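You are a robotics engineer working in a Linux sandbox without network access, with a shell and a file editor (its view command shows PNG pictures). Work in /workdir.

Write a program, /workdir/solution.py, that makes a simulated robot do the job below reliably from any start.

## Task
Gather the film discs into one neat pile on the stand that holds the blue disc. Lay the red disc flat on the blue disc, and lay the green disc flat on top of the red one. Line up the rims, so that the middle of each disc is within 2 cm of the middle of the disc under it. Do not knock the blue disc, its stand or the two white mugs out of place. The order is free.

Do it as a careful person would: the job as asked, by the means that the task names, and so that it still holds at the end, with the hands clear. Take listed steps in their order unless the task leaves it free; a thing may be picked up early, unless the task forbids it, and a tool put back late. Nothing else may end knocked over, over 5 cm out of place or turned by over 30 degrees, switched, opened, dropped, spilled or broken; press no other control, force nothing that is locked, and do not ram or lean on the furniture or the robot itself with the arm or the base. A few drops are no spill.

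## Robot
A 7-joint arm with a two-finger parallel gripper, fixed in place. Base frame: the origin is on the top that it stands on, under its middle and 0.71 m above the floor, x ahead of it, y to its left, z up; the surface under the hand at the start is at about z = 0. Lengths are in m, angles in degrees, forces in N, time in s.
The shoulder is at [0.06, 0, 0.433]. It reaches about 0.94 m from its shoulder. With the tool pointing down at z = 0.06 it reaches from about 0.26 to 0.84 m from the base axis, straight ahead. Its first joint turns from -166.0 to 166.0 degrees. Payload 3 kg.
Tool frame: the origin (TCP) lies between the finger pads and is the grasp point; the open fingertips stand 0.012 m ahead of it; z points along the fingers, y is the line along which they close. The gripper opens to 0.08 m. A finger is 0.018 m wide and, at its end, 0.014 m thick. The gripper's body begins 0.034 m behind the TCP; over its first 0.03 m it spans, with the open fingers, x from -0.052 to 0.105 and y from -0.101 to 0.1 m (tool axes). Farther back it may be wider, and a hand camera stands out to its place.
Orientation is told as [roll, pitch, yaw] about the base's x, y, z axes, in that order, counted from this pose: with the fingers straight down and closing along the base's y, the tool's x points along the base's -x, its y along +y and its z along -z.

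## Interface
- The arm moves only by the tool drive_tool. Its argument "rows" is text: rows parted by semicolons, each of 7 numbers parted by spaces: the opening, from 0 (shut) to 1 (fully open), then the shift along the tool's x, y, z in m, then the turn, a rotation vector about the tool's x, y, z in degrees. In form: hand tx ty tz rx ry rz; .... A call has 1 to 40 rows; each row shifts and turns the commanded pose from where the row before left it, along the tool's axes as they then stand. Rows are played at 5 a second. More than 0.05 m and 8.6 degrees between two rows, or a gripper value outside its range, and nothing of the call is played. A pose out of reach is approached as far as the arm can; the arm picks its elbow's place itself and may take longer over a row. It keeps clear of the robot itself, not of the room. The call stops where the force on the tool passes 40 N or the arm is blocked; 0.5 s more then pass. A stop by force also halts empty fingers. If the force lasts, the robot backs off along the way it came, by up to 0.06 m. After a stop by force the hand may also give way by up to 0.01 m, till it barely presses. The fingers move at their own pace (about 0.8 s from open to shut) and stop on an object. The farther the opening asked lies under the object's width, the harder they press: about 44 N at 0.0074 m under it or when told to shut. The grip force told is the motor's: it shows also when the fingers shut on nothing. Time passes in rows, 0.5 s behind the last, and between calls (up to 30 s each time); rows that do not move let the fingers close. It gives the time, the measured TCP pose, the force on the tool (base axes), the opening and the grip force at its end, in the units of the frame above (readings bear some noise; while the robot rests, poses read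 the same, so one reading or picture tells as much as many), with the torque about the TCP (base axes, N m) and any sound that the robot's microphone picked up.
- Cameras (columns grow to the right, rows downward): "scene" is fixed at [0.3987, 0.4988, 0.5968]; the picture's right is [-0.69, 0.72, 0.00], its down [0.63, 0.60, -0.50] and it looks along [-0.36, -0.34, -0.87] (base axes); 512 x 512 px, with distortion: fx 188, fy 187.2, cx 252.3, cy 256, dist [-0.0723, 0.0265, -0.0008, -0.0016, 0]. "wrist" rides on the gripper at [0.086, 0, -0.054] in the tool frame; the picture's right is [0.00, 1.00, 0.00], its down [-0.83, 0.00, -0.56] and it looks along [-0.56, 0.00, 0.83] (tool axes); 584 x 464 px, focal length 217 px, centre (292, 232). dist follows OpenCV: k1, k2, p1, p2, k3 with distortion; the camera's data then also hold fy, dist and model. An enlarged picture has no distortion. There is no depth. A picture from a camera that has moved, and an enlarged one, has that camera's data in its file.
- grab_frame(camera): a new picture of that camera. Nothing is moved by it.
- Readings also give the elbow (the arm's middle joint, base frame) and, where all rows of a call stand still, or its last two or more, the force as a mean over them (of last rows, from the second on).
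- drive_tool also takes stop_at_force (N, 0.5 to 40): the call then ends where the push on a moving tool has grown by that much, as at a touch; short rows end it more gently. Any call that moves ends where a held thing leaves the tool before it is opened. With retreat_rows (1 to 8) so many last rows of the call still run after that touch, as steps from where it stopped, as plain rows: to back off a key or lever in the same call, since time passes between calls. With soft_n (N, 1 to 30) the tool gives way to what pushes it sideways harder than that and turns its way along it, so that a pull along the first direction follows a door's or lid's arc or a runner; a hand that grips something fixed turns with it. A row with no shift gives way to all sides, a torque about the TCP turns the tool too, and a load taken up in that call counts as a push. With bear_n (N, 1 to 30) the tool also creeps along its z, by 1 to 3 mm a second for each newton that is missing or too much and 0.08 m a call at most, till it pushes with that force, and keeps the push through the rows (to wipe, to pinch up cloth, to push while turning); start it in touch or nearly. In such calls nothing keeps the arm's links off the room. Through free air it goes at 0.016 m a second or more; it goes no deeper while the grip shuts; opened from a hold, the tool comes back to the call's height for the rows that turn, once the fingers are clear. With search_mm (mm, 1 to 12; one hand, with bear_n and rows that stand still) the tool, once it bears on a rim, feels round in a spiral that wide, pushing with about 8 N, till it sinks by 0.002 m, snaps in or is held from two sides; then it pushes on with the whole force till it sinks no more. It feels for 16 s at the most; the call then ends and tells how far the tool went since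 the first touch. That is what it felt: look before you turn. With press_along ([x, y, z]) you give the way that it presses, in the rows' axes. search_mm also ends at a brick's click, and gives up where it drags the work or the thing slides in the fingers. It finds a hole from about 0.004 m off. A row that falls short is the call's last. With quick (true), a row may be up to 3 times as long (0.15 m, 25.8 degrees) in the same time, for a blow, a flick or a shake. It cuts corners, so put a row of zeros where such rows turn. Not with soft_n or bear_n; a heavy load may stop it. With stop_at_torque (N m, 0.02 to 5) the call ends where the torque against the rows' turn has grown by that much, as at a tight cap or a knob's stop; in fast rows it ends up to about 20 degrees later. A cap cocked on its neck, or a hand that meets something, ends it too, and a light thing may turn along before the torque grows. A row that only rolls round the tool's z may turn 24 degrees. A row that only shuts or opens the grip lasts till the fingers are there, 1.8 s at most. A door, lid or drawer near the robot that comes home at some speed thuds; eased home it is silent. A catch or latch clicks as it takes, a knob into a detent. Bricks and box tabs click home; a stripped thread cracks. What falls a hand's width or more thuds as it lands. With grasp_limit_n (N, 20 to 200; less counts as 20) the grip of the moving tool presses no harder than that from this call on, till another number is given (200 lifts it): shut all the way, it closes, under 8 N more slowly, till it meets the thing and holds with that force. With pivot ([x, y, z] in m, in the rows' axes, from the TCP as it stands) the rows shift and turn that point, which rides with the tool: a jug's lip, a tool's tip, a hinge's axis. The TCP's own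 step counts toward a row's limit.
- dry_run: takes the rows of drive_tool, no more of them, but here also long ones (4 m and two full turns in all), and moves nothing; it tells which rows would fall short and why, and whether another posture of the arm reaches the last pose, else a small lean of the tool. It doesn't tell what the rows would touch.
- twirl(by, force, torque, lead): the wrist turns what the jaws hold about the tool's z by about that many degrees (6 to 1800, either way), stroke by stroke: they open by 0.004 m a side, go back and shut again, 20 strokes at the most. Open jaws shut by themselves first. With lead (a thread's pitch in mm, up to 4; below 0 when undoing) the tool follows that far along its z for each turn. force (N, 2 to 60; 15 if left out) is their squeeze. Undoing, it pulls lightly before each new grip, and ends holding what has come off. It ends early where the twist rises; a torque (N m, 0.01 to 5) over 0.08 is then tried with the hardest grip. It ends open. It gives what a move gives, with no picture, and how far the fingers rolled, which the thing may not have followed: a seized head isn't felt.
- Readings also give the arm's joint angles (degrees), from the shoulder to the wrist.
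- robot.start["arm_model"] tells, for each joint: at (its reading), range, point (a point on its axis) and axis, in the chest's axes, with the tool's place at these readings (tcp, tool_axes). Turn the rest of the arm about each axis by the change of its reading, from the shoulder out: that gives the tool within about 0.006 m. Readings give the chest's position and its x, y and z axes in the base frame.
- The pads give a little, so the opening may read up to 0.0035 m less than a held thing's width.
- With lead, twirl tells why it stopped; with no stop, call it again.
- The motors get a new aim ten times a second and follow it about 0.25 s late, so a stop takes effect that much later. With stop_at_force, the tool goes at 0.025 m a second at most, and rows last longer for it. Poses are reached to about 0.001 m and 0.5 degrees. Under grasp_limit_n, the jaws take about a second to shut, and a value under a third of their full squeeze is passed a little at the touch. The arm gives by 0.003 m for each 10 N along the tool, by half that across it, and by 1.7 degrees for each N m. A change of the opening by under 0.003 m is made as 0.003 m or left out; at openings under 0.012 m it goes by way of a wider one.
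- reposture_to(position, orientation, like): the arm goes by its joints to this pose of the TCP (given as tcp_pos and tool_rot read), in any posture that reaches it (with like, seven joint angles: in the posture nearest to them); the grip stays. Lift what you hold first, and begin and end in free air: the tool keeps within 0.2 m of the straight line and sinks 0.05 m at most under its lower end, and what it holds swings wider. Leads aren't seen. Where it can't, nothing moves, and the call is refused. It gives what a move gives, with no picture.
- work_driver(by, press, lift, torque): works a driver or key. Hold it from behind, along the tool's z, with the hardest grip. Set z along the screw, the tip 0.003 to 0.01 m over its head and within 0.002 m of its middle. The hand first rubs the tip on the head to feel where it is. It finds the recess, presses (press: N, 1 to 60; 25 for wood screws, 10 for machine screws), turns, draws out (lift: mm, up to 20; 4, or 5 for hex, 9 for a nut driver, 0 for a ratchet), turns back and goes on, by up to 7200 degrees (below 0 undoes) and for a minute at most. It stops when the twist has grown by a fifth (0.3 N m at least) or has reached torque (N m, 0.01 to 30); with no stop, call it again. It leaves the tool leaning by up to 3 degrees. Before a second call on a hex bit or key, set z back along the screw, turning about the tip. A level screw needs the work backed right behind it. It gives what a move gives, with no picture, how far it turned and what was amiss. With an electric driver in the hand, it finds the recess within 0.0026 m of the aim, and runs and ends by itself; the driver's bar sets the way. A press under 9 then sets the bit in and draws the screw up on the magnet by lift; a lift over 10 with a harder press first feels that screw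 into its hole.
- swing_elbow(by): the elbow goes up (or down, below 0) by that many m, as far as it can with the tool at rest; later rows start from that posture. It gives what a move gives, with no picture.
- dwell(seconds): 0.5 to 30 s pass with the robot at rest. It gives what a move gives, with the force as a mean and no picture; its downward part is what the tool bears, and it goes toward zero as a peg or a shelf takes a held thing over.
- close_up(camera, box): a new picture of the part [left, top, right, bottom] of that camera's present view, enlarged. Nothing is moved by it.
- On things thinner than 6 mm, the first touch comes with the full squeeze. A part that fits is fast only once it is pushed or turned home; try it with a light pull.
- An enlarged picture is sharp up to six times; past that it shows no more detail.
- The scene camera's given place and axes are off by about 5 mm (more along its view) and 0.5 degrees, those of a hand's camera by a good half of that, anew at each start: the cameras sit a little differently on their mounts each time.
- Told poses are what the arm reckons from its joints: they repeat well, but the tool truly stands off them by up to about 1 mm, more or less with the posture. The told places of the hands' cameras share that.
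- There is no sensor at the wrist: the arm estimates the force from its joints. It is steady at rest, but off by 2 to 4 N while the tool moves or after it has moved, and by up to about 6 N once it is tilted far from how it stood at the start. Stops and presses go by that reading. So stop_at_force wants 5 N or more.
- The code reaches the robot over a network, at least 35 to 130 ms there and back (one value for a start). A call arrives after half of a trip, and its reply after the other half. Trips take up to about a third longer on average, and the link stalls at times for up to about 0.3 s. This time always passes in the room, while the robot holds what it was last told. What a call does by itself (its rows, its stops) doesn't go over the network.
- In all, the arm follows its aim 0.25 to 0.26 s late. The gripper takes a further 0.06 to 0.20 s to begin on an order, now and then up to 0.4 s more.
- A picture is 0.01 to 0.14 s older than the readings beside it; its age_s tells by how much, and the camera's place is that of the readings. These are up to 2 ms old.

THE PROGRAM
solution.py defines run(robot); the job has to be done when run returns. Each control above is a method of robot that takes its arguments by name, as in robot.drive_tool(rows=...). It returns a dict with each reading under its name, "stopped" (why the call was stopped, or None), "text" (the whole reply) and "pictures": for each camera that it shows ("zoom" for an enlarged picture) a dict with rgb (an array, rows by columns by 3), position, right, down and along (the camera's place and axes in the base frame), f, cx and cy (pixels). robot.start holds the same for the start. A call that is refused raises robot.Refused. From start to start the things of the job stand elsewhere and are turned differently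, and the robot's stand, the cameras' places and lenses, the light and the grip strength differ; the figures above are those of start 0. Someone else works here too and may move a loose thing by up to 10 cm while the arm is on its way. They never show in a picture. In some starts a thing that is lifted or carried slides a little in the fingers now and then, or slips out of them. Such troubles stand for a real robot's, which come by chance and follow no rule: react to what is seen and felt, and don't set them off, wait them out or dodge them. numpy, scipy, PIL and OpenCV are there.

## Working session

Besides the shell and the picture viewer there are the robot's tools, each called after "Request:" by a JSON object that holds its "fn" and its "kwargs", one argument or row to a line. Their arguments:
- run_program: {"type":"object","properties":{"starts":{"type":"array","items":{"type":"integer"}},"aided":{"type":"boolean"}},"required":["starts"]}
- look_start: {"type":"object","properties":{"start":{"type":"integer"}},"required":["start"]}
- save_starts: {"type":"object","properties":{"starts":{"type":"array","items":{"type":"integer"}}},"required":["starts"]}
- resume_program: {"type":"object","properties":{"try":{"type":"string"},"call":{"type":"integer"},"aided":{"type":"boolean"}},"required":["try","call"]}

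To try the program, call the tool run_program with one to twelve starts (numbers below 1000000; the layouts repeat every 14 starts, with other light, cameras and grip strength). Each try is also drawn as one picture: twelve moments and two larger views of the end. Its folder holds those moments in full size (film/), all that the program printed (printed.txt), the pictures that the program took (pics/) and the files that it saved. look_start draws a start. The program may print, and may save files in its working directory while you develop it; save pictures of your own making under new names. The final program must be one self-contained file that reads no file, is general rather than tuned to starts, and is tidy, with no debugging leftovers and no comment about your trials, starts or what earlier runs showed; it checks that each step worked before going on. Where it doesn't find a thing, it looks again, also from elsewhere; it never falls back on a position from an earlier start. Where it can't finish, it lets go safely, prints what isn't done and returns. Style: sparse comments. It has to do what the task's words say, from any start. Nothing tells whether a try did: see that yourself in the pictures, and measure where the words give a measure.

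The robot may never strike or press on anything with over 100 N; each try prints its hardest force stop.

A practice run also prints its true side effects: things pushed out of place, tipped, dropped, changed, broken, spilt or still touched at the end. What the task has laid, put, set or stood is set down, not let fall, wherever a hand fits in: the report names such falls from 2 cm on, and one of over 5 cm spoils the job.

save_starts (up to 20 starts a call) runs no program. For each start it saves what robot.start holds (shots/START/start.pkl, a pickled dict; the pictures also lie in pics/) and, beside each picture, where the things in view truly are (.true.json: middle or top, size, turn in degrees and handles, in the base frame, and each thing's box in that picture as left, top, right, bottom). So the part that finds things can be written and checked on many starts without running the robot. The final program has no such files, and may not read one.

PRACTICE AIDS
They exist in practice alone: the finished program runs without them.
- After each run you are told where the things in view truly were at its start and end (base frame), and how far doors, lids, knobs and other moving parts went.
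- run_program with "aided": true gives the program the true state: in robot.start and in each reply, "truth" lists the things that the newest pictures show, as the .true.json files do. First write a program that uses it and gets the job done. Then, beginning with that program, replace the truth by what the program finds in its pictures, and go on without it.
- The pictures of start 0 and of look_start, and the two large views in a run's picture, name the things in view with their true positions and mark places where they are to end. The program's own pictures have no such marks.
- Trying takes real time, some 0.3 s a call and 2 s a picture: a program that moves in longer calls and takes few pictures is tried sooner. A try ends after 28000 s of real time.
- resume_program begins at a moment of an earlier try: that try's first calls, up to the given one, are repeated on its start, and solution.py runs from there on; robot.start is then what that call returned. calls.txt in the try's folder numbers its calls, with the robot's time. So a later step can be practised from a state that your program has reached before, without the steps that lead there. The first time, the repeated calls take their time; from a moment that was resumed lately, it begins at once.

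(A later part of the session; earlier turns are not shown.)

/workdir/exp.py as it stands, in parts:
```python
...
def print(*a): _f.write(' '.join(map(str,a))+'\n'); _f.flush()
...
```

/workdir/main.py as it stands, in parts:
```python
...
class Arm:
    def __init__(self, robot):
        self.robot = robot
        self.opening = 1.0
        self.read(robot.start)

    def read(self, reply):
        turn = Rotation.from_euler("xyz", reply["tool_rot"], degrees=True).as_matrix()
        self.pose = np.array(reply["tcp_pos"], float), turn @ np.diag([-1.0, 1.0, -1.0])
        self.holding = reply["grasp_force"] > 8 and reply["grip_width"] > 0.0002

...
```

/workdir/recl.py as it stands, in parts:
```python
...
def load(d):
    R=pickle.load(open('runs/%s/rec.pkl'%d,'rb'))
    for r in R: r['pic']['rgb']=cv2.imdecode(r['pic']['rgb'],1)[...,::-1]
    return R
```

```bash
cd /workdir && python sm.py 030 | cut -c1-900 | head -c 9000
```

```text
030_start0 
   opt 0.004 -1 -45 -35 [] FAR0.12 s1.5/-0.1/15.9 s1.5/-0.2/10.6 => 0.7 0.1 2.0 
   opt 0.004 -1 -45 -35 [] FAULT drop at row 3 of 7 !! clock: 61.3 | tcp_pos: [0.41, 0.4987, 0.2142] | force: [0.9, 0.3, -0.3] | heard: thud TROUBLE dropped -gw -gw B 0.5 (120, 40) ([ 0. , -1.8, 1.1]), 180) B 0.4 (120, 22) ([ 0.6, -0.4, -0.3]), 180) => -27.5 0.4 159.4 
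   opt 0.011 hook -1 -90 B 0.2 (104, 23) ([ 0.2, -0.4, 0. ]), 180) hover err [ 0.2 -0.2 0.7] depth 1.1 [1.8, -2.7, 6.0] hooked 0.0486 16.9 B 0.3 (113, 38) ([ 1.6, 0.2, -0.7]), 180) 
   opt 0.004 1 45 -35 [] FAR0.16 s1.7/-0.0/16.0 s1.6/-0.0/11.0 => 1.1 0.0 2.2
030_start1 
   opt 0.001 -1 -45 -45 [] FAULT drop at row 8 of 11 !! clock: 19.1 | tcp_pos: [0.3962, 0.5411, 0.2126] | force: [0.6, 3.0, 1.3] | heard: thud TROUBLE dropped => -26.0 0.0 198.6 
   opt 0.000 hook -1 -30 hover err [-0.3 0.2 -0.3] depth -0.1 [-0.4, -0.8, 6.0] hooked 0.0486 17.3 !! clock: 48.9 | tcp_pos: [0.004, 0.7522, 0.1707] | force: [-0.7, -1.2, 0.8] | stopped in row 6: the held thing left the tool; the commanded pose is now the measured one TROUBLE the arm was stopped (stopped in row 6: the held thing left the tool; the commanded pose is now the measured one) 
   opt 0.002 -1 -55 -45 [] s1.4/-1.9/16.6 s1.1/-2.0/11.4 => 0.3 0.2 2.5 
   opt 0.001 -1 -45 -45 [] s-0.7/0.1/16.0 s-1.0/0.0/10.7 => 0.6 0.2 1.9
030_start2 
   opt 0.004 -1 -45 -35 [] s0.8/0.1/15.9 s0.8/0.1/10.7 => -0.1 0.2 2.3 
   opt 0.004 -1 -45 -35 [] FAULT drop at row 5 of 7 !! clock: 58.8 | tcp_pos: [0.4, 0.6042, 0.2107] | force: [0.2, -0.2, -0.7] | heard: thud TROUBLE dropped -gw -gw B 0.6 (119, 37) ([ 0.4, -1.8, 0.7]), 180) B 0.3 (120, 21) ([ 0.8, -0.9, -0.9]), 180) => -27.0 0.3 141.7 
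   opt 0.014 hook 1 -270 B 0.4 (102, 28) ([-0.8, -0.6, 0. ]), 180) hover err [-0.2 -0.3 0. ] depth 0.8 [-1.9, -1.8, 6.6] hooked 0.0439 0.6 TROUBLE the finger missed the hole of the green disc B 0.3 (120, 22) ([-0.1, -1. , -0.9]), 180) => -27.0 0.3 142.1 
   opt 0.019 hook 1 -270 B 0.5 (100, 27) ([-1.6, -0.2, -0.2]), 180) hover err [0.1 0.8 0. ] depth 1.0 [-0.5, -0.3, 6.1] hooked 0.0432 0.1 TROUBLE the finger missed the hole of the green disc B 0.3 (119, 16)  => -27.0 0.3 141.8 
   opt 0.020 hook 1 -270 B 0.4 (102, 25)  hover err [ 0.7 -0.7 0. ] depth 0.7 [-2.5, -1.4, 8.2] hooked 0.0439 0.1 TROUBLE the finger missed the hole of the green disc B 0.3 (120, 19) ([-0.2, -1.5, -0.8]), 180) => -27.0 0.3 141.6 
   opt 0.020 hook 1 -90 B 0.5 (111, 15) ([ 0.8, -0.6, -0.3]), 180) hover err [ 0.5 -0.1 0.3] depth 1.1 [-1.1, -1.5, 4.8] hooked 0.0432 1.0 TROUBLE the finger missed the hole of the green disc B 0.3 (119, 21) ([ 0.7, -1.9, -0.8]), 180) => -26.9 0.3 140.0 
   opt 0.022 hook 1 -60 B 0.6 (107, 21) ([ 1.1, -0.4, -0.1]), 180) hover err [ 0.5 -0.3 0.5] depth 0.9 [1.6, -0.1, 4.7] hooked 0.0442 1.3 TROUBLE the finger missed the hole of the green disc B 0.3 (120, 18)  => -27.0 0.3 137.1 
   opt 0.024 hook 1 -270 B 0.5 (97, 24)  hover err [-0.1 0.1 -0. ] depth 0.7 [-1.3, -1.1, 4.9] hooked 0.0439 1.0 TROUBLE the finger missed the hole of the green disc B 0.4 (120, 20) ([ 0.1, -1.3, -0.5]), 180) => -26.7 0.4 137.7 
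   opt 0.026 hook 1 -90 B 0.6 (110, 19) ([ 1.1, -0.4, -0.3]), 180) hover err [-0.4 0.3 -0. ] depth 1.3 [-0.8, -1.7, 4.5] hooked 0.0439 0.0 TROUBLE the finger missed the hole of the green disc B 0.2 (119, 23)  => -26.7 0.2 136.5 
   opt 0.027 hook 1 -60 B 0.4 (108, 17)  hover err [0.5 0.1 0.3] depth 0.9 [0.6, 0.4, 5.1] hooked 0.0442 0.1 TROUBLE the finger missed the hole of the green disc B 0.2 (119, 18)  => -26.8 0.2 132.5 
   opt 0.028 hook 1 -270 B 0.6 (100, 21)  hover err [-0.3 0.4 -0.6] depth 1.0 [0.5, -0.5, 4.9] hooked 0.0432 0.5 TROUBLE the finger missed the hole of the green disc B 0.2 (120, 17)  => -26.9 0.2 132.1 
   opt 0.032 hook 1 -300 B 0.4 (102, 26)  hover err [-0. -0. -0.7] depth 0.5 [-0.1, -1.2, 7.4] hooked 0.0439 1.0 TROUBLE the finger missed the hole of the green disc B 0.1 (120, 17) ([ 0.4, -1.7, -0.3]), 180) => -26.4 0.1 132.6 
   opt 0.032 hook -1 -90 -bw TROUBLE the green disc was no longer in its place B 0.1 (120, 20) ([ 0.3, -1.7, -0.4]), 180) => -26.5 0.1 132.5 
   opt 0.032 hook 1 -270 B 0.2 (96, 26) ([-1. , -1. , -0.2]), 180) hover err [ 0.3 0.5 -0.2] depth 0.7 [0.3, -0.2, 6.1] hooked 0.0442 0.3 TROUBLE the finger missed the hole of the green disc B 0.1 (120, 17) ([-0.1, -2. , -0.6]), 180) => -26.7 0.1 133.1 
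   opt 0.033 hook 1 -60 B 0.5 (111, 22) ([ 0.6, -0.2, -0.2]), 180) hover err [-0.4 0.3 0.3] depth 0.9 [0.0, -0.5, 5.0] hooked 0.0439 0.0 TROUBLE the finger missed the hole of the green disc B 0.2 (114, 18)  => -26.4 0.2 129.0
030_start3 
   opt 0.007 -1 -45 -25 [] FAR0.12 NEAR-0.01 s2.0/-1.6/16.7 s0.9/-1.5/11.7 => -0.3 0.1 2.1 
   opt 0.007 -1 -45 -25 [] FAULT drop at row 0 of 7 TROUBLE dropped -gw -gw B 0.6 (120, 35)  B 0.6 (120, 26)  => -27.3 0.6 162.0 
   opt 0.010 hook 1 -120 B 1.0 (103, 19)  hover err [ 0.1 -0.1 -0.2] depth 2.0 [-2.3, -0.7, 8.7] !! clock: 85.3 | tcp_pos: [0.4487, 0.4573, 0.0171] | force: [-0.7, 2.5, -1.1] | stopped in row 1: the force on the tool passed its limit at 40 N (the readings are from after the stop); the commanded pose is now the measured one TROUBLE the arm was stopped (stopped in row 1: the force on the tool passed its limit at 40 N (the readings are from after the stop); the commanded pose is now the measured one) B 0.7 (120, 24)  => -27.0 0.7 162.2 
   opt 0.010 hook 1 -90 -bw TROUBLE the green disc was no longer in its place B 0.6 (119, 25)  => -26.9 0.6 162.3 
   opt 0.011 hook -1 -120 B 0.6 (100, 16)  hover err [-0.3 0.2 -0.3] depth 0.6 [-1.5, 1.0, 3.7] hooked 0.0485 19.7 !! clock: 126.0 | tcp_pos: [0.5053, 0.4267, 0.2106] | force: [0.5, 1.0, -1.1] | heard: thud | stopped in row 5: the held thing left the tool; the commanded pose is now the measured one TROUBLE the arm was stopped (stopped in row 5: the held thing left the tool; the commanded pose is now the measured one) B 0.4 (115, 18) ([ 1.5, -1.5, -0.1]), 180) B 0.6 (109, 25) ([ 1.3, -0.8, -1.5]), 180) => -27.3 0.6 201.6 
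   opt 0.004 hook -1 -90 -bw TROUBLE the green disc was no longer in its place B 0.4 (109, 25) ([ 1.3, -1.1, -1.1]), 180) => -26.8 0.4 201.9 
   opt 0.009 hook -1 -90 B 0.6 (95, 16) ([ 1.2, -0.7, -0.7]), 180) hover err [0. 0.7 0.4] depth 0.7 [-0.6, 1.1, 6.4] hooked 0.0485 20.7 B 0.3 (96, 27) ([ 1.4, -1.1, -1.6]), 180) 
   opt 0.007 1 45 -25 [] !! clock: 190.2 | tcp_pos: [0.5101, 0.2844, 0.1474] | force: [0.2, 0.5, -2.0] | stopped in row 3: the held thing left the tool; the commanded pose is now the measured one TROUBLE the arm was stopped (stopped in row 3: the held thing left the tool; the commanded pose is now the measured one) B 0.6 (92, 33)  B 0.5 (113, 16)  => -27.1 0.5 272.1 
   opt 0.018 hook -1 -90 -bw TROUBLE the green disc was no longer in its place B 0.5 (113, 17)  => -27.2 0.5 272.3 
   opt 0.023 hook -1 -90 B 0.5 (92, 16)  hover err [ 0.1 -0.3 -0. ] depth 0.5 [-1.2, 0.3, 5.0] hooked 0.0488 20.8 !! clock: 235.8 | tcp_pos: [0.5099, 0.3686, 0.2177] | force: [-0.4, 1.2, -1.8] | stopped in row 6: the held thing left the tool; the commanded pose is now the measured one TROUBLE the arm was stopped (stopped in row 6: the held thing left the tool; the commanded pose is now the measured one) -bw => -24.6 0.1 195.4 
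   opt 0.002 hook -1 -60 hover err [-1.1 -0.1 -0.4] depth 1.0 [-1.7, 0.3, 6.2] hooked 0.0439 0.0 TROUBLE the finger missed the hole of the green disc => -25.1 0.1 193.9 
   opt 0.006 hook -1 -60 hover err [ 0.5 -0.4 -0.5] depth 0.5 [0.2, 2.7, 6.4] hooked 0.0495 21.0 
   opt 0.007 -1 -55 -25 [] FAR0.10 NEAR-0.01 s0.3/-1.1/16.3 s0.2/-1.1/11.3 => -0.3 0.0 1.1
030_start6 
   opt 0.007 -1 -45 -25 [] s1.1/-1.6/16.3 s1.0/-1.6/11.2 => 0.4 0.1 2.0 
   opt 0.007 -1 -45 -25 [] FAULT drop at row 6 of 7 TROUBLE dropped -gw -gw -bw -gs -bs -gw -bw -gw -bw -gw -bw -gw B 14.7 (119, 30) ([ 1.5, 0.5, -0.7]), 165) B 15.2 (108, 29) ([ 0.4, -0.5, 1.4]), 165) => -9.9 15.2 95.6 
   opt 0.003 hook 1 0 B 15.3 (98, 18) ([-0.5, 0.6, -0.2]), 165) hover err [-0.7 0.3 -0.2] depth -0.6 [1.0, 0.3, 0.9] hooked 0.0491 17.6 !! clock: 94.6 | tcp_pos: [0.6477, 0.5593, 0.0282] | force: [-1.0, 0.2, -1.8] | stopped in row 6: the held thing left the tool; the commanded pose is now the measured one TROUBLE the arm was stopped (stopped in row 6: the held thing left the tool; the commanded pose is now the measured one) B 13.3 (106, 32) ([-0.1, -0.2, 1.8]), 167) => -11.5 13.3 109.2 
   opt 0.005 hook 1 0 B 13.5 (101, 27) ([-0.8, 0.9, -0.1]), 167) hover err [-0.6 0.1 1. ] depth -0.8 [1.3, 1.3, 0.2] hooked 0.0496 17.7 !! clock: 121.5 | tcp_pos: [0.6631, 0.561, 0.1076] | force: [1.0, 0.4, -0.9] | stopped in row 3: the held thing left the tool; the commanded pose is now the measured one TROUBLE the arm was stopped (stopped in row 3: the held thing left the tool; the commanded pose is now the measured one) -bw -gw B 0.6 (117, 15) ([ 0.5, -0.1, -1.5]), 180) B 0.3 (119, 19) ([ 0.3, -0.4, -1.5]), 180) => -27.8 0.3 147.1 
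   opt 0.022 hook 1 -30 B 1.2 (106, 1
```

```bash
cd /workdir && ls runs | tail -5 && grep -n "self.holding" main.py && cat runs/030_start2/calls.txt | head -120 | cut -c1-110 | tail -60
```

```text
032_start40
032_start52
032_start55
032_start57
032_start60
426:        self.holding = reply["grasp_force"] > 8 and reply["grip_width"] > 0.0002
61 48.4 s drive_tool
62 48.5 s grab_frame
63 48.6 s close_up
64 50.4 s drive_tool
65 50.5 s grab_frame
66 50.6 s close_up
67 51.6 s drive_tool
68 52.8 s drive_tool
69 52.9 s grab_frame
70 53.0 s close_up
71 54.8 s drive_tool
72 56.6 s drive_tool
73 58.8 s drive_tool
74 60.1 s drive_tool
75 61.5 s drive_tool
76 64.1 s drive_tool
77 66.9 s drive_tool
78 67.0 s grab_frame
79 67.1 s close_up
80 67.2 s grab_frame
81 67.3 s grab_frame
82 67.5 s close_up
83 69.3 s drive_tool
84 69.3 s grab_frame
85 69.5 s close_up
86 69.7 s dry_run
87 69.8 s dry_run
88 69.8 s dry_run
89 69.9 s dry_run
90 75.9 s drive_tool
91 77.7 s drive_tool
92 77.8 s grab_frame
93 77.9 s close_up
94 80.0 s drive_tool
95 80.8 s drive_tool
96 82.1 s drive_tool
97 83.3 s drive_tool
98 84.7 s drive_tool
99 86.1 s drive_tool
100 91.9 s drive_tool
101 93.7 s drive_tool
102 93.7 s grab_frame
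103 93.9 s close_up
104 94.0 s dry_run
105 94.1 s dry_run
106 94.2 s dry_run
107 94.3 s dry_run
108 100.3 s drive_tool
109 102.3 s drive_tool
110 102.4 s grab_frame
111 102.5 s close_up
112 104.6 s drive_tool
113 105.4 s drive_tool
114 107.0 s drive_tool
115 108.7 s drive_tool
116 110.6 s drive_tool
117 111.7 s drive_tool
118 117.7 s drive_tool
119 119.7 s drive_tool
120 119.7 s grab_frame
```

```bash
cd /workdir && for d in runs/032_* runs/031_*; do echo $d; head -c 600 $d/printed.txt; done; cat e57.py; cat e_hook.py
```

```text
runs/032_start29
empty 0.0/33.4  0.0/33.3  0.0/32.8 shut 0.8/42.6 lift 0.8/43.5 carry 0.8/42.5  0.8/43.6
runs/032_start40
empty 0.0/23.0  0.0/23.3  0.0/23.3 shut 1.0/29.9 lift 1.0/29.9 carry 1.0/30.1  1.0/30.1
runs/032_start52
empty 0.0/16.2  0.0/16.8  0.0/16.6 shut 1.0/23.9 lift 1.0/23.7 carry 1.0/23.3  1.0/24.0
runs/032_start55
empty 0.0/20.6  0.0/20.3  0.0/19.8 shut 1.1/27.5 lift 1.1/28.3 carry 0.7/28.1  0.7/27.3
runs/032_start57
empty 0.0/32.9  0.0/32.5  0.0/32.9 shut 0.8/42.5 lift 0.8/42.0 carry 0.6/41.9  0.6/42.3
runs/032_start60
empty 0.0/20.1  0.0/20.4  0.0/20.5 shut 1.4/25.7 lift 1.4/26.2 carry 1.4/25.8  1.4/25.7
runs/031_start57
clock: 19.6
tcp_pos: [0.3973, 0.5439, 0.2065]
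tool_rot: [-61.4, -0.3, 100.7]
force: [-0.3, -4.1, -0.1]
torque: [0.09, 0.1, 0.26]
grip_width: 0.0002
grasp_force: 42.4
joint angles: [84.3, 34.3, -19.5, 115.9, -97.9, 39.8, 57.1]
elbow: [0.1112, 0.2381, 0.6499]
joints allow a turn about the tool's z of: [60.0, -260.0]
chest position: [0.0002, 0.0001, 0.4331]
chest axes: [[1.0, -0.0001, 0.0], [0.0001, 1.0, 0.0], [0.0, 0.0, 1.0]]
[([0.453, 0.552, 0.176], 29), ([0.438, 0.552, 0.023], 0), ([0.516, 0.262, 0.096], 0)]
0.0002 42.1
[([0.453, 0.553, 0.176], 29), ([0.438, 0.552, 0.023], 0), ([0.516, 0.262, 
def run(robot):
    print(robot.start["text"][:900])
    for k in range(2):
        r = robot.grab_frame(camera="scene")
        print([(t["centre"], t["tilt"]) for t in r["truth"] if t["name"] == "film disc"])
        robot.close_up(camera="wrist", box=[172, 180, 412, 380])
        r = robot.dwell(seconds=1)
        print(r["grip_width"], r["grasp_force"])

def discs(reply):
    return [(np.array(t["centre"]), t["tilt"], t["yaw"]) for t in reply.get("truth") or [] if t["name"] == "film disc"]

def run(robot):
    np.set_printoptions(precision=1)
    arm = Arm(robot)
    last = [np.array([0.264, 0.448, 0.001]), 180, 0]
    def state(cam="scene"):
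        for cam in ("scene", "wrist"):
            d = [d for d in discs(robot.grab_frame(camera=cam)) if apart(d[0], last[0]) < 0.15]
            if d:
                last[:] = d[0]
                return last
        return last[0], "?", "?"
    def shake(out, ahead):
        t0, p0 = arm.reply["clock"], arm.pose
        try:
            arm.move(moved(p0, 0.03 * UP), step=0.01)
            for k in (1, -1, 1, 0):
                d = state()
                out.append("| %.1fs w %.1f z %.0f/%.0f t %s" % (arm.reply["clock"] - t0, arm.width * 1000, d[0][2] * 1000, (arm.pose[0][2] - p0[0][2]) * 1000 + 1, d[1]))
                arm.move(moved(p0, 0.03 * UP + 0.05 * k * ahead), step=0.02, exact=False)
            d = state()
            out.append("| %.1fs w %.1f z %.0f t %s" % (arm.reply["clock"] - t0, arm.width * 1000, d[0][2] * 1000, d[1]))
            arm.move(moved(p0, 0.001 * UP), step=0.01)
        except Trouble as t:
            out.append("LOST at %.1f s" % (arm.reply["clock"] - t0))
    tips = lambda: "%.1f/%.1f" % tuple((arm.pose[0] + arm.pose[1] @ [-0.009, s * arm.width / 2, 0.012])[2] * 1000 for s in (-1, 1))
    arm.move(moved(arm.pose, 0.001 * UP))
    for lean, turn, slack in VARIANTS:
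      try:
        arm.move(above(last[0] * [1, 1, 0]))
        c = state()[0]
        b = bearing(c) + turn
        ahead, left = level(b), level(b + 90)
        W = 0.058
        z = -np.sin(np.radians(lean)) * ahead - np.cos(np.radians(lean)) * UP
        axes = np.array([np.cross(left, z), left, z]).T
        tip = np.array([-0.009, -W / 2, 0.012])
        arm.opening = W / 0.08
        out = ["lean %d turn %d slack %s yaw %s" % (lean, turn, slack, last[2])]
        for k, inner in enumerate((6.5, 7.5, 5.5, 8.5, 4.5)):
            goal = np.r_[c[:2], 0] + inner * 1e-3 * left - axes @ tip, axes
            if k == 0: arm.move(moved(goal, 0.03 * UP), exact=False)
            arm.move(moved(goal, 0.006 * UP), step=0.01, exact=False)
            arm.move(moved(goal, 0.004 * UP), step=0.01, exact=False)
            arm.move(moved(goal, -0.001 * UP), step=0.002, exact=False)
            out.append(tips())
            if (arm.pose[0] + arm.pose[1] @ tip)[2] < 0.0007: break
            arm.shift(0.006 * UP)
        else:
            raise Trouble("no entry")
        arm.opening = 0
        arm.play([f"{arm.opening} 0 0 0 0 0 0"] * 1, grasp_limit_n=20)
        out += ["w %.1f f %.1f" % (arm.width * 1000, arm.reply["grasp_force"])]
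        if arm.width > 0.04:
            w = arm.width
            if slack is not None:
                arm.grip(w + 0.004)
                arm.grip(w + slack * 1e-3)
                out.append("again " + tips() + " w %.1f f %.1f" % (arm.width * 1000, arm.reply["grasp_force"]))
            shake(out, left)
      except Trouble as t:
        out.append(str(t)[:90])
      print(*out)
      arm.grip(0.053)
      arm.shift(0.04 * UP, step=0.01, exact=False)

VARIANTS = [(45, 0, None), (45, 9, 0.5), (45, 18, None), (45, 27, 0.5), (35, 0, None), (35, 9, 0.5), (35, 18, 0.2), (52, 27, None)]
```

```bash
cd /workdir && python - <<'E'
s=open('main.py').read()
s=s.replace('''        self.opening = 1.0
        self.read(robot.start)
''','''        self.opening = 1.0
        self.holding = False
        self.squeeze = 0.0
        self.read(robot.start)
''')
s=s.replace('''        self.holding = reply["grasp_force"] > 8 and reply["grip_width"] > 0.0002
''','''        force, parted = reply["grasp_force"], reply["grip_width"] > 0.00005
        # A disc can sink wholly into the pads, but the squeeze then stays higher than on nothing.
        self.holding = force > 8 and (parted or self.holding and force > 0.89 * self.squeeze)
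        if parted:
            self.squeeze = force
''')
open('main.py','w').write(s)
E
cp main.py solution.py && python -c "import ast;ast.parse(open('solution.py').read())"
```

```text
(no output)
```

Request:
{"fn": "run_program", "kwargs": {
  "starts": [57,64,65,66,67,68,69,70,71,72,73,74]
}}

```text
start 57: the program ran to its end; ended at 77 s after 105 calls; force stops 0; side effects: none; picture: runs/033_start57/film.png
truly, at the start (base frame, m): film disc middle [0.038, 0.74, 0.096], turned -45.0 degrees; film disc middle [0.438, 0.552, 0.023], turned -45.0 degrees; film disc middle [0.516, 0.262, 0.096], turned -45.0 degrees; first disc stand middle [0.438, 0.552, 0.017], turned -45.0 degrees; mug middle [0.529, 0.275, 0.048], turned 45.0 degrees
truly, at the end (base frame, m): film disc middle [0.437, 0.551, 0.024], turned -85.0 degrees; film disc middle [0.438, 0.552, 0.023], turned -45.0 degrees; film disc middle [0.437, 0.55, 0.026], turned -19.0 degrees; first disc stand middle [0.438, 0.552, 0.017], turned -45.0 degrees; mug middle [0.529, 0.274, 0.048], turned 45.0 degrees
The red and the green disc lie flat on the blue one.

start 64: the program ran to its end; ended at 80 s after 105 calls; force stops 0; side effects: none; picture: runs/033_start64/film.png
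truly, at the start (base frame, m): film disc middle [0.246, 0.602, 0.096], turned -45.0 degrees; film disc middle [0.474, 0.587, 0.023], turned -45.0 degrees; film disc middle [0.552, 0.297, 0.096], turned -45.0 degrees; mug middle [0.564, 0.31, 0.048], turned 45.0 degrees; mug middle [0.259, 0.615, 0.048], turned 45.0 degrees; first disc stand middle [0.474, 0.587, 0.017], turned -45.0 degrees
truly, at the end (base frame, m): film disc middle [0.473, 0.587, 0.024], turned -43.0 degrees; film disc middle [0.474, 0.587, 0.023], turned -45.0 degrees; film disc middle [0.472, 0.586, 0.026], turned -1.0 degrees; first disc stand middle [0.474, 0.587, 0.017], turned -45.0 degrees; mug middle [0.259, 0.615, 0.048], turned 45.0 degrees; mug middle [0.564, 0.31, 0.048], turned 45.0 degrees
The red and the green disc lie flat on the blue one.

start 65: the program ran to its end; ended at 82 s after 103 calls; force stops 0; side effects: none; picture: runs/033_start65/film.png
truly, at the start (base frame, m): film disc middle [0.058, 0.79, 0.096], turned -45.0 degrees; film disc middle [0.474, 0.587, 0.023], turned -45.0 degrees; film disc middle [0.551, 0.297, 0.096], turned -45.0 degrees
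truly, at the end (base frame, m): film disc middle [0.472, 0.586, 0.024], turned -79.0 degrees; film disc middle [0.475, 0.586, 0.026], turned -21.0 degrees; first disc stand middle [0.474, 0.587, 0.017], turned -45.0 degrees; mug middle [0.564, 0.31, 0.048], turned 45.0 degrees
The red and the green disc lie flat on the blue one.

start 66: the program ran to its end; ended at 78 s after 106 calls; force stops 0; side effects: none; picture: runs/033_start66/film.png
truly, at the start (base frame, m): film disc middle [0.037, 0.812, 0.096], turned -45.0 degrees; film disc middle [0.474, 0.587, 0.023], turned -45.0 degrees; film disc middle [0.552, 0.297, 0.096], turned -45.0 degrees; mug middle [0.564, 0.31, 0.048], turned 45.0 degrees; first disc stand middle [0.474, 0.587, 0.017], turned -45.0 degrees
truly, at the end (base frame, m): film disc middle [0.472, 0.586, 0.024], turned -81.0 degrees; film disc middle [0.475, 0.588, 0.023], turned -45.0 degrees; film disc middle [0.472, 0.585, 0.026], turned -20.0 degrees; first disc stand middle [0.474, 0.587, 0.017], turned -45.0 degrees; mug middle [0.564, 0.31, 0.048], turned 45.0 degrees
The red and the green disc lie flat on the blue one.

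start 67: the program ran to its end; ended at 75 s after 106 calls; force stops 0; side effects: none; picture: runs/033_start67/film.png
truly, at the start (base frame, m): film disc middle [0.155, 0.65, 0.096], turned -45.0 degrees; film disc middle [0.474, 0.587, 0.023], turned -45.0 degrees; film disc middle [0.551, 0.297, 0.096], turned -45.0 degrees; mug middle [0.564, 0.31, 0.048], turned 45.0 degrees
truly, at the end (base frame, m): film disc middle [0.472, 0.587, 0.024], turned -63.0 degrees; film disc middle [0.475, 0.587, 0.026], turned -12.0 degrees; first disc stand middle [0.474, 0.587, 0.017], turned -45.0 degrees; mug middle [0.564, 0.31, 0.048], turned 45.0 degrees; mug middle [0.167, 0.663, 0.048], turned 45.0 degrees
The red and the green disc lie flat on the blue one.

start 68: the program ran to its end; ended at 240 s after 234 calls; force stops 0; side effects: none; picture: runs/033_start68/film.png
truly, at the start (base frame, m): film disc middle [0.123, 0.726, 0.096], turned -45.0 degrees; film disc middle [0.509, 0.552, 0.023], turned -45.0 degrees; film disc middle [0.587, 0.262, 0.096], turned -45.0 degrees; mug middle [0.135, 0.738, 0.048], turned 45.0 degrees
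truly, at the end (base frame, m): film disc middle [0.505, 0.559, 0.024], turned -40.0 degrees; film disc middle [0.503, 0.559, 0.023], turned -53.0 degrees; film disc middle [0.505, 0.558, 0.026], turned -19.0 degrees; first disc stand middle [0.503, 0.559, 0.017], turned -44.0 degrees; mug middle [0.599, 0.275, 0.048], turned 45.0 degrees; mug middle [0.136, 0.738, 0.048], turned 45.0 degrees
The red and the green disc lie flat on the blue one.

start 69: the program ran to its end; ended at 79 s after 105 calls; force stops 0; side effects: none; picture: runs/033_start69/film.png
truly, at the start (base frame, m): film disc middle [0.092, 0.587, 0.096], turned -45.0 degrees; film disc middle [0.438, 0.552, 0.023], turned -45.0 degrees; film disc middle [0.516, 0.262, 0.096], turned -45.0 degrees; mug middle [0.529, 0.275, 0.048], turned 45.0 degrees; first disc stand middle [0.438, 0.552, 0.017], turned -45.0 degrees
truly, at the end (base frame, m): film disc middle [0.436, 0.551, 0.024], turned -68.0 degrees; film disc middle [0.438, 0.552, 0.023], turned -45.0 degrees; film disc middle [0.439, 0.552, 0.026], turned -8.0 degrees; first disc stand middle [0.438, 0.552, 0.017], turned -45.0 degrees; mug middle [0.529, 0.275, 0.048], turned 45.0 degrees; mug middle [0.104, 0.6, 0.048], turned 45.0 degrees
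The red and the green disc lie flat on the blue one.

start 70: the program ran to its end; ended at 78 s after 104 calls; force stops 0; side effects: none; picture: runs/033_start70/film.png
truly, at the start (base frame, m): film disc middle [0.04, 0.535, 0.096], turned -45.0 degrees; film disc middle [0.438, 0.552, 0.023], turned -45.0 degrees; film disc middle [0.516, 0.262, 0.096], turned -45.0 degrees; mug middle [0.052, 0.547, 0.048], turned 45.0 degrees
truly, at the end (base frame, m): film disc middle [0.44, 0.55, 0.024], turned -71.0 degrees; film disc middle [0.438, 0.552, 0.023], turned -45.0 degrees; film disc middle [0.439, 0.55, 0.026], turned -10.0 degrees; first disc stand middle [0.438, 0.552, 0.017], turned -45.0 degrees; mug middle [0.529, 0.274, 0.048], turned 45.0 degrees; mug middle [0.052, 0.547, 0.048], turned 45.0 degrees
The red and the green disc lie flat on the blue one.

start 71: the program ran to its end; ended at 144 s after 170 calls; force stops 0; side effects: none; picture: runs/033_start71/film.png
truly, at the start (base frame, m): film disc middle [0.038, 0.74, 0.096], turned -45.0 degrees; film disc middle [0.438, 0.552, 0.023], turned -45.0 degrees; film disc middle [0.516, 0.262, 0.096], turned -45.0 degrees; first disc stand middle [0.438, 0.552, 0.017], turned -45.0 degrees; mug middle [0.051, 0.752, 0.048], turned 45.0 degrees
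truly, at the end (base frame, m): film disc middle [0.438, 0.55, 0.024], turned -82.0 degrees; film disc middle [0.441, 0.55, 0.026], turned -33.0 degrees; first disc stand middle [0.439, 0.55, 0.017], turned -45.0 degrees; mug middle [0.53, 0.274, 0.048], turned 46.0 degrees
The red and the green disc lie flat on the blue one.

start 72: the program ran to its end; ended at 82 s after 103 calls; force stops 0; side effects: none; picture: runs/033_start72/film.png
truly, at the start (base frame, m): film disc middle [0.06, 0.626, 0.096], turned -45.0 degrees; film disc middle [0.438, 0.622, 0.023], turned -45.0 degrees; film disc middle [0.516, 0.333, 0.096], turned -45.0 degrees; mug middle [0.073, 0.638, 0.048], turned 45.0 degrees
truly, at the end (base frame, m): film disc middle [0.438, 0.621, 0.024], turned -66.0 degrees; film disc middle [0.438, 0.622, 0.023], turned -45.0 degrees; film disc middle [0.437, 0.621, 0.026], turned -12.0 degrees; first disc stand middle [0.438, 0.622, 0.017], turned -45.0 degrees; mug middle [0.529, 0.345, 0.048], turned 45.0 degrees; mug middle [0.073, 0.638, 0.048], turned 45.0 degrees
The red and the green disc lie flat on the blue one.

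start 73: the program ran to its end; ended at 78 s after 102 calls; force stops 0; side effects: none; picture: runs/033_start73/film.png
truly, at the start (base frame, m): film disc middle [0.206, 0.643, 0.096], turned -45.0 degrees; film disc middle [0.438, 0.622, 0.023], turned -45.0 degrees; film disc middle [0.516, 0.333, 0.096], turned -45.0 degrees; mug middle [0.218, 0.656, 0.048], turned 45.0 degrees; first disc stand middle [0.438, 0.622, 0.017], turned -45.0 degrees; mug middle [0.529, 0.345, 0.048], turned 45.0 degrees
truly, at the end (base frame, m): film disc middle [0.437, 0.622, 0.024], turned -44.0 degrees; film disc middle [0.438, 0.622, 0.023], turned -45.0 degrees; film disc middle [0.436, 0.621, 0.026], turned -2.0 degrees; first disc stand middle [0.438, 0.622, 0.017], turned -45.0 degrees; mug middle [0.218, 0.656, 0.048], turned 45.0 degrees; mug middle [0.529, 0.345, 0.048], turned 45.0 degrees
The red and the green disc lie flat on the blue one.

start 74: the program ran to its end; ended at 85 s after 105 calls; force stops 0; side effects: none; picture: runs/033_start74/film.png
truly, at the start (base frame, m): film disc middle [0.175, 0.6, 0.096], turned -45.0 degrees; film disc middle [0.544, 0.587, 0.023], turned -45.0 degrees; film disc middle [0.622, 0.297, 0.096], turned -45.0 degrees; mug middle [0.188, 0.612, 0.048], turned 45.0 degrees
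truly, at the end (base frame, m): film disc middle [0.545, 0.587, 0.024], turned -55.0 degrees; film disc middle [0.545, 0.587, 0.023], turned -45.0 degrees; film disc middle [0.545, 0.585, 0.026], turned -2.0 degrees; first disc stand middle [0.544, 0.587, 0.017], turned -45.0 degrees; mug middle [0.635, 0.309, 0.048], turned 46.0 degrees; mug middle [0.188, 0.612, 0.048], turned 45.0 degrees
The red and the green disc lie flat on the blue one.
```

```bash
cd /workdir && python sm.py 033 | cut -c1-700 | head -c 9000
```

```text
033_start57 
   opt 0.001 -1 -45 -45 [] NEAR0.05 NEAR-0.01 s2.7/-2.3/16.9 => 0.2 0.1 2.2 
   opt 0.001 -1 -45 -45 [] s1.0/-1.7/16.5 s1.1/-1.7/11.4 => -0.1 0.0 1.4
033_start64 
   opt 0.007 -1 -45 -25 [] s2.4/-0.4/16.7 s-0.2/-0.2/11.8 => -0.1 0.2 1.2 
   opt 0.007 -1 -45 -25 [] s1.0/0.3/16.7 s1.0/0.1/11.8 => 0.7 0.1 1.2
033_start65 
   opt 0.001 -1 -45 -45 [] s0.8/-1.0/16.5 s0.9/-1.1/11.3 => 0.0 0.1 2.2 
   opt 0.001 -1 -45 -45 [] s-2.0/-1.2/15.7 s-2.2/-1.2/10.4 => 1.0 0.1 2.2
033_start66 
   opt 0.001 -1 -45 -45 [] s2.8/-0.8/16.6 s0.8/-1.0/11.3 => 0.2 0.0 2.1 
   opt 0.001 -1 -45 -45 [] s2.0/-1.0/16.8 s-0.0/-1.0/11.7 => -0.3 0.0 1.4
033_start67 
   opt 0.004 -1 -45 -35 [] s1.2/-1.6/16.5 s1.3/-1.6/11.2 => 0.0 0.1 2.1 
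   opt 0.004 -1 -45 -35 [] s-3.1/-2.0/16.1 s-3.3/-2.2/10.8 => 0.2 0.1 3.1
033_start68 
   opt 0.001 -1 -45 -45 [] NEAR0.06 NEAR-0.01 NEAR0.00 NEAR-0.06 NEAR0.08 s-18.9/-1.6/10.7 s-19.0/-1.6/10.7 => 7.0 10.4 17.9 
   opt 0.001 hook 1 0 hover err [0.4 0.5 0.1] depth -1.2 [1.8, 1.5, 5.2] hooked 0.0447 0.1 TROUBLE the finger missed the hole of the red disc => 6.3 10.5 22.3 
   opt 0.001 hook 1 -30 hover err [0.8 0.2 0.1] depth -0.7 [3.2, 1.8, 4.6] hooked 0.0455 0.0 TROUBLE the finger missed the hole of the red disc => 6.3 10.4 19.7 
   opt 0.004 hook -1 -90 hover err [-0.6 0.3 0.2] depth -1.9 [1.3, -0.3, 2.5] hooked 0.0432 0.2 TROUBLE the finger missed the hole of the red disc => 6.3 10.6 16.5 
   opt 0.005 hook 1 -60 hover err [-0.4 -0.1 0.1] depth -0.5 [2.1, 0.9, 5.4] hooked 0.0486 19.1 
   opt 0.002 -1 -55 -45 [] s1.3/0.5/17.0 s1.3/0.4/12.0 => 0.4 0.0 3.0 
   opt 0.001 -1 -45 -45 [] s-1.9/-0.6/16.2 s-2.1/-0.7/11.0 => 10.8 9.8 2.0 nudge lean 0 outward -231 => 1.0 0.1 2.8
033_start69 
   opt 0.004 -1 -45 -35 [] FAR0.12 NEAR-0.07 NEAR0.02 s2.5/-0.6/17.2 s0.5/-0.7/12.0 => 0.8 0.1 2.3 
   opt 0.004 -1 -45 -35 [] s-1.5/0.2/16.2 s-1.9/0.1/11.2 => 0.5 0.0 2.8
033_start70 
   opt 0.004 -1 -45 -35 [] NEAR0.32 NEAR0.34 s-1.4/-1.8/16.4 s-1.5/-1.8/11.2 => -0.2 0.1 2.1 
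   opt 0.004 -1 -45 -35 [] s-0.2/-2.6/16.9 s-0.5/-1.0/11.5 => 0.5 0.1 1.1
033_start71 
   opt 0.001 -1 -45 -45 [] s0.4/-1.0/16.0 s0.5/-1.1/10.8 => 0.5 0.1 2.3 
   opt 0.001 -1 -45 -45 [] s-17.8/-2.5/9.6 s-17.7/-2.5/9.6 => 6.3 9.2 18.3 
   opt 0.002 hook 1 0 hover err [0.3 0.3 0. ] depth -0.3 [0.6, 0.7, 4.3] hooked 0.0485 16.8 
   opt 0.002 -1 -55 -45 [] s-5.8/-1.4/15.7 s-5.9/-1.6/10.2 => 0.6 0.1 3.9
033_start72 
   opt 0.004 -1 -45 -35 [] s0.9/-1.8/16.1 s0.9/-1.8/10.9 => 0.2 0.1 2.1 
   opt 0.004 -1 -45 -35 [] s1.1/-1.2/16.7 s1.1/-1.2/11.6 => 0.5 0.2 1.3
033_start73 
   opt 0.007 -1 -45 -25 [] FAR0.10 s1.3/0.6/16.6 s1.2/0.7/11.6 => 0.2 0.1 1.7 
   opt 0.007 -1 -45 -25 [] s1.1/0.8/16.5 s1.0/0.8/11.6 => 0.7 0.0 0.8
033_start74 
   opt 0.007 -1 -45 -25 [] s-0.2/-2.1/16.3 s-1.2/-1.2/10.8 => 0.8 0.2 1.6 
   opt 0.007 -1 -45 -25 [] s-0.0/-2.3/16.4 s-0.4/-1.8/11.1 => 1.0 0.1 2.2
```

```bash
cd /workdir && sed -n 8,40p runs/033_start68/log.txt | cut -c1-200; echo; grep -n -B18 -A6 "short -17.8" runs/033_start71/log.txt | cut -c1-200
```

```text
   saw red wrist [122.3 727.4  95.5] tilt 0.0 (120, 23) mount [ 0.7 -2.7 -0.3]
   saw red wrist [122.9 726.9  96.9] tilt 0.1 (120, 40) mount [ 0.3 -2.5 -1.4]
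   saw red wrist [122.9 727.   96.6] tilt 0.1 (118, 40) mount [ 0.1 -2.5 -1.2]
   saw blue wrist [509.5 553.2  24.3] tilt 0.2 (119, 38) mount [ 0.1 -2.6 -1.2]
   saw blue wrist [509.7 553.1  23.4] tilt 0.2 (114, 14) mount [-0.1 -2.5 -1.2]
   far 308 191 0.39
   near 7 10 0.06
   held [ 1.1  1.4 66. ] known 0.2
   far 305 389 0.46
   near 8 10 -0.01
   held [-27.1   1.   71. ] known 0.2
   far 307 191 0.38
   near 7 10 0.00
   held [ 1.1  1.2 66. ] known 0.2
   far 305 389 0.42
   near 0 10 -0.06
   held [-27.2   1.   71.1] known 0.2
   far 309 419 0.36
   near 4 10 0.08
   held [-33.3   1.6  74.1] known 0.2
   saw red wrist [526.9 553.3  32.9] tilt 10.7 (120, 40) mount [-0.1 -2.5 -1.2]
   short -18.9 lateral -1.6 tilt 10.7
   saw red wrist [527.  553.3  33. ] tilt 10.7 (120, 40) mount [-0.1 -2.5 -1.2]
   short -19.0 lateral -1.6 tilt 10.7
   saw red wrist [526.7 553.5  32.9] tilt 10.7 (120, 40) mount [-0.1 -2.5 -1.2]
   saw red wrist [527.6 553.5  32.4] tilt 10.4 (120, 15) mount [-0.1 -2.5 -1.2]
inspect red height 7.0 tilt 10.4 apart 17.9 red 47.2
   option 0.001 hook 1 0
   saw red wrist [526.8 552.6  32.2] tilt 10.6 (110, 30) mount [-0.1 -2.5 -1.2]
   hover err [0.4 0.5 0.1]
   depth -1.2 [1.8, 1.5, 5.2]
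   hooked 0.0447 0.1
TROUBLE the finger missed the hole of the red disc

25-   saw red wrist [438.4 549.8  25.7] tilt 0.2 (120, 38) mount [-1.  -2.4  0.8]
26-   saw red wrist [438.8 549.2  26.1] tilt 0.1 (120, 40) mount [-1.  -2.6  0.8]
27-inspect red height 0.5 tilt 0.1 apart 2.3 red 40.2
28-   saw green wrist [517.6 259.6  97.2] tilt 0.4 (120, 40) mount [-1.1 -2.5  0.8]
29-inspect green height 69.0 tilt 0.4 apart 300.1 green 42.6
30-   option 0.001 -1 -45 -45 []
31-   saw green wrist [517.4 260.3  96.9] tilt 0.1 (120, 25) mount [-1.1 -2.7  0.7]
32-   saw green wrist [517.2 260.4  97.5] tilt 0.0 (120, 32) mount [-1.  -2.6  0.7]
33-   saw green wrist [517.5 260.3  96.9] tilt 0.1 (104, 40) mount [-1.  -2.7  0.7]
34-   saw red wrist [438.5 549.7  26.3] tilt 0.2 (119, 40) mount [-1.  -2.7  0.8]
35-   saw red wrist [438.7 549.8  25.1] tilt 0.1 (118, 13) mount [-1.1 -2.7  0.8]
36-   far 289 238 0.36
37-   near -1 53 1.48
38-   held [-1.  -0.8 52.7] known -0.4
39-   far 289 238 0.36
40-   near -1 51 1.41
41-   held [-1.  -0.8 52.8] known -1.0
42-   saw green wrist [456.5 551.2  33.4] tilt 9.6 (120, 27) mount [-1.1 -2.7  0.8]
43:   short -17.8 lateral -2.5 tilt 9.6
44-   saw green wrist [456.4 551.3  33.4] tilt 9.6 (120, 26) mount [-1.1 -2.7  0.8]
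45-   short -17.7 lateral -2.5 tilt 9.6
46-   saw green wrist [456.5 551.5  33.3] tilt 9.6 (120, 25) mount [-1.1 -2.7  0.8]
47-   saw green wrist [456.9 551.2  33.4] tilt 9.2 (120, 22) mount [-1.1 -2.7  0.8]
48-inspect green height 6.3 tilt 9.2 apart 18.3 green 79.3
49-   option 0.002 hook 1 0
```

```bash
cd /workdir && cat z4.py recl.py; ls runs/033_start71 runs/033_start71/pics | head -80
```

```text
import sys,glob
from PIL import Image
fs=sorted(glob.glob('runs/%s*/pics/*_zoom.png'%sys.argv[1]))
if len(sys.argv)>2: fs=eval('fs[%s]'%sys.argv[2])
n=min(len(fs),4); m=(len(fs)+n-1)//n
W=Image.new('RGB',(440*n,366*m))
for i,f in enumerate(fs): W.paste(Image.open(f).resize((440,366)),((i%n)*440,(i//n)*366))
W.save('m.png'); print(len(fs))
import pickle,cv2,numpy as np
def load(d):
    R=pickle.load(open('runs/%s/rec.pkl'%d,'rb'))
    for r in R: r['pic']['rgb']=cv2.imdecode(r['pic']['rgb'],1)[...,::-1]
    return R
runs/033_start71:
calls.txt
film
film.png
log.txt
pics
printed.txt
rec.pkl
solution.py

runs/033_start71/pics:
000_scene.json
000_scene.png
000_wrist.json
000_wrist.png
001_wrist.json
001_wrist.png
002_scene.json
002_scene.png
003_zoom.json
003_zoom.png
004_wrist.json
004_wrist.png
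005_scene.json
005_scene.png
006_zoom.json
006_zoom.png
007_wrist.json
007_wrist.png
008_zoom.json
008_zoom.png
010_wrist.json
010_wrist.png
011_zoom.json
011_zoom.png
014_wrist.json
014_wrist.png
015_zoom.json
015_zoom.png
018_wrist.json
018_wrist.png
019_zoom.json
019_zoom.png
021_wrist.json
021_wrist.png
022_zoom.json
022_zoom.png
026_wrist.json
026_wrist.png
027_zoom.json
027_zoom.png
032_wrist.json
032_wrist.png
033_zoom.json
033_zoom.png
035_wrist.json
035_wrist.png
036_zoom.json
036_zoom.png
037_wrist.json
037_wrist.png
038_zoom.json
038_zoom.png
039_zoom.json
039_zoom.png
041_wrist.json
041_wrist.png
042_zoom.json
042_zoom.png
043_zoom.json
043_zoom.png
049_wrist.json
049_wrist.png
050_zoom.json
050_zoom.png
052_wrist.json
052_wrist.png
053_zoom.json
053_zoom.png
058_wrist.json
```

```bash
cd /workdir && python - <<'E'
import recl, numpy as np
from PIL import Image
R=recl.load('033_start68')
idx=[i for i,r in enumerate(R) if r.get('kind') in('far','near')][:10]
W=Image.new('RGB',(5*380,2*300))
for k,i in enumerate(idx):
    W.paste(Image.fromarray(np.ascontiguousarray(R[i]['pic']['rgb'])).resize((380,300)),((k//2)*380,(k%2)*300))
W.save('m.png')
E
sed -n 22,50p runs/033_start68/calls.txt | tr '\n' ';'; ls runs/033_start68/pics | grep png | sed -n 16,45p | tr '\n' ' '
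```

```text
22 15.0 s grab_frame;23 15.1 s close_up;24 16.9 s drive_tool;25 18.7 s drive_tool;26 21.5 s drive_tool;27 21.6 s grab_frame;28 21.7 s close_up;29 23.6 s drive_tool;30 23.6 s grab_frame;31 23.8 s close_up;32 23.9 s grab_frame;33 24.0 s close_up;34 24.1 s close_up;35 25.3 s drive_tool;36 25.4 s grab_frame;37 25.4 s close_up;38 25.6 s close_up;39 26.8 s drive_tool;40 26.9 s grab_frame;41 26.9 s close_up;42 27.1 s close_up;43 28.2 s drive_tool;44 28.3 s grab_frame;45 28.4 s close_up;46 28.5 s close_up;47 29.7 s drive_tool;48 29.8 s grab_frame;49 29.9 s close_up;50 30.0 s close_up;021_zoom.png 024_wrist.png 025_zoom.png 030_wrist.png 031_zoom.png 033_wrist.png 034_zoom.png 036_wrist.png 037_zoom.png 038_zoom.png 040_wrist.png 041_zoom.png 042_zoom.png 044_wrist.png 045_zoom.png 046_zoom.png 048_wrist.png 049_zoom.png 050_zoom.png 053_wrist.png 054_zoom.png 055_zoom.png 060_wrist.png 061_zoom.png 064_wrist.png 065_zoom.png 070_wrist.png 071_zoom.png 075_wrist.png 076_zoom.png 
```

View /workdir/m.png

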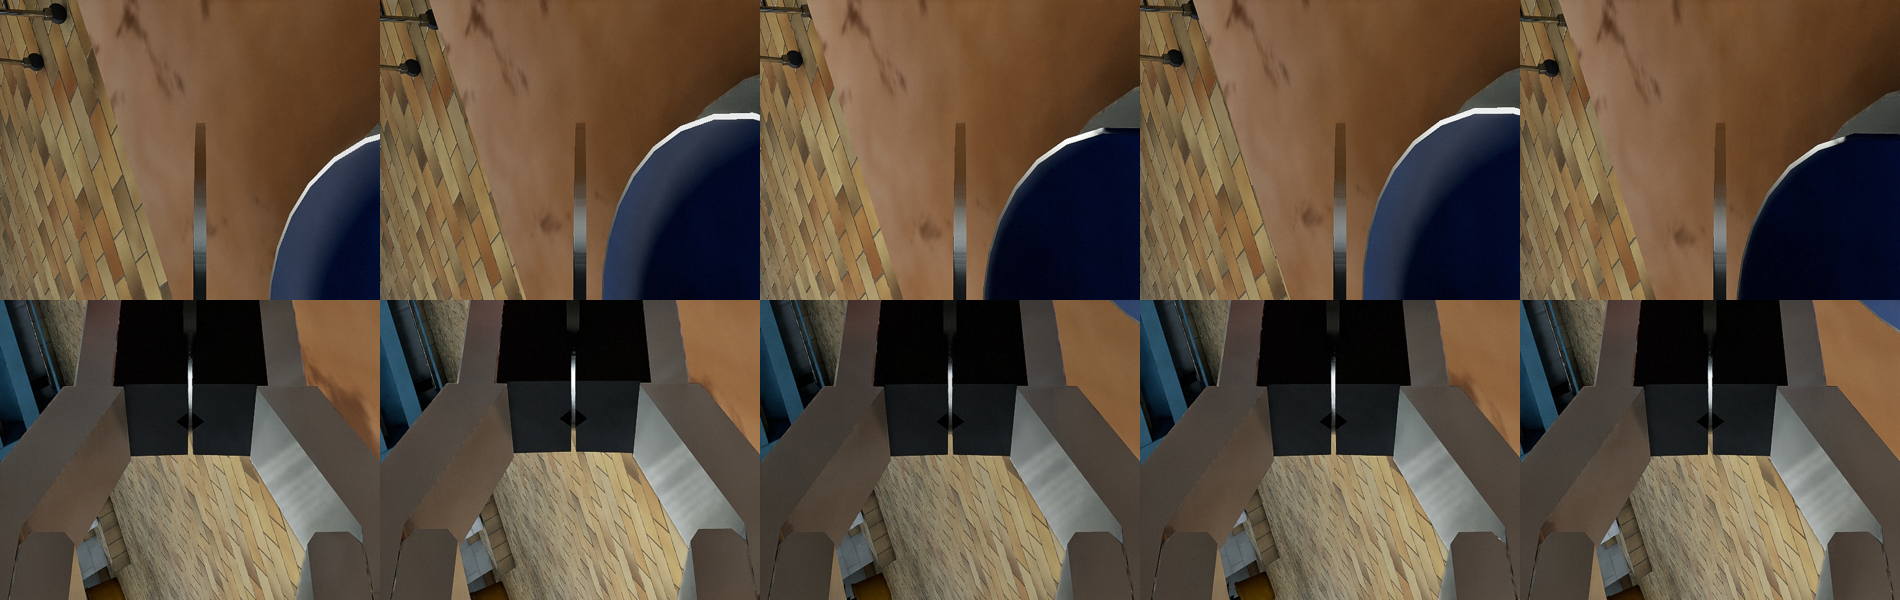

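```bash
cd /workdir && sed -n 76,100p runs/033_start71/calls.txt | tr '\n' ';'; cat > solution.py <<'E'
def run(robot):
    print(robot.start["tcp_pos"], robot.start["grip_width"], robot.start["grasp_force"])
    def show():
        r = robot.grab_frame(camera="scene")
        print([(t["centre"], t["tilt"], t["yaw"]) for t in r["truth"] if t["name"] == "film disc"])
    show()
    for w in (0.2, 0.2):
        r = robot.drive_tool(rows=f"{w} 0 0 0 0 0 0")
        print(r["grip_width"])
        show()
E
```

```text
76 56.1 s grab_frame;77 56.2 s close_up;78 58.8 s drive_tool;79 58.8 s grab_frame;80 58.9 s close_up;81 59.0 s grab_frame;82 59.1 s close_up;83 59.2 s close_up;84 60.6 s drive_tool;85 60.6 s grab_frame;86 60.7 s close_up;87 60.8 s close_up;88 61.5 s drive_tool;89 62.7 s drive_tool;90 63.9 s drive_tool;91 65.0 s drive_tool;92 65.1 s grab_frame;93 65.2 s close_up;94 66.2 s drive_tool;95 67.3 s drive_tool;96 67.4 s grab_frame;97 67.5 s close_up;98 68.5 s drive_tool;99 69.5 s drive_tool;100 71.0 s drive_tool;
```

Request:
{"fn": "resume_program", "kwargs": {
  "try": "033_start71",
  "call": 88,
  "aided": true
}}

```text
start 71: the program ran to its end; ended at 64 s after 5 calls; force stops 0; side effects: disc is still touched; disc doesn't lie flat; disc does not stay where it was left; picture: runs/034_start71/film.png
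truly, at the start (base frame, m): film disc middle [0.038, 0.74, 0.096], turned -45.0 degrees; film disc middle [0.438, 0.552, 0.023], turned -45.0 degrees; film disc middle [0.516, 0.262, 0.096], turned -45.0 degrees; first disc stand middle [0.438, 0.552, 0.017], turned -45.0 degrees; mug middle [0.051, 0.752, 0.048], turned 45.0 degrees
truly, at the end (base frame, m): film disc middle [0.437, 0.551, 0.024], turned -81.0 degrees; film disc middle [0.446, 0.551, 0.05], turned -22.0 degrees; first disc stand middle [0.438, 0.552, 0.017], turned -45.0 degrees; mug middle [0.529, 0.274, 0.048], turned 45.0 degrees; mug middle [0.051, 0.753, 0.048], turned 45.0 degrees
[0.399, 0.5417, 0.0825] 0.0017 31.1
[([0.437, 0.551, 0.024], 0, -81.0), ([0.439, 0.552, 0.023], 0, -45.0), ([0.443, 0.551, 0.058], 29, -22.0)]
0.0155
[([0.437, 0.551, 0.024], 0, -81.0), ([0.439, 0.552, 0.023], 0, -45.0), ([0.446, 0.551, 0.05], 27, -22.0)]
0.0155
[([0.437, 0.551, 0.024], 0, -81.0), ([0.439, 0.552, 0.023], 0, -45.0), ([0.446, 0.551, 0.05], 27, -22.0)]
```

```bash
cd /workdir && ls runs/034_start71/pics | grep png | tail -5; python - <<'E'
import glob
from PIL import Image
f=sorted(glob.glob('runs/034_start71/pics/*scene.png'))[-3]
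Image.open(f).resize((900,900),Image.LANCZOS).save('m.png')
E
```

```text
099_scene.png
101_scene.png
103_scene.png
```

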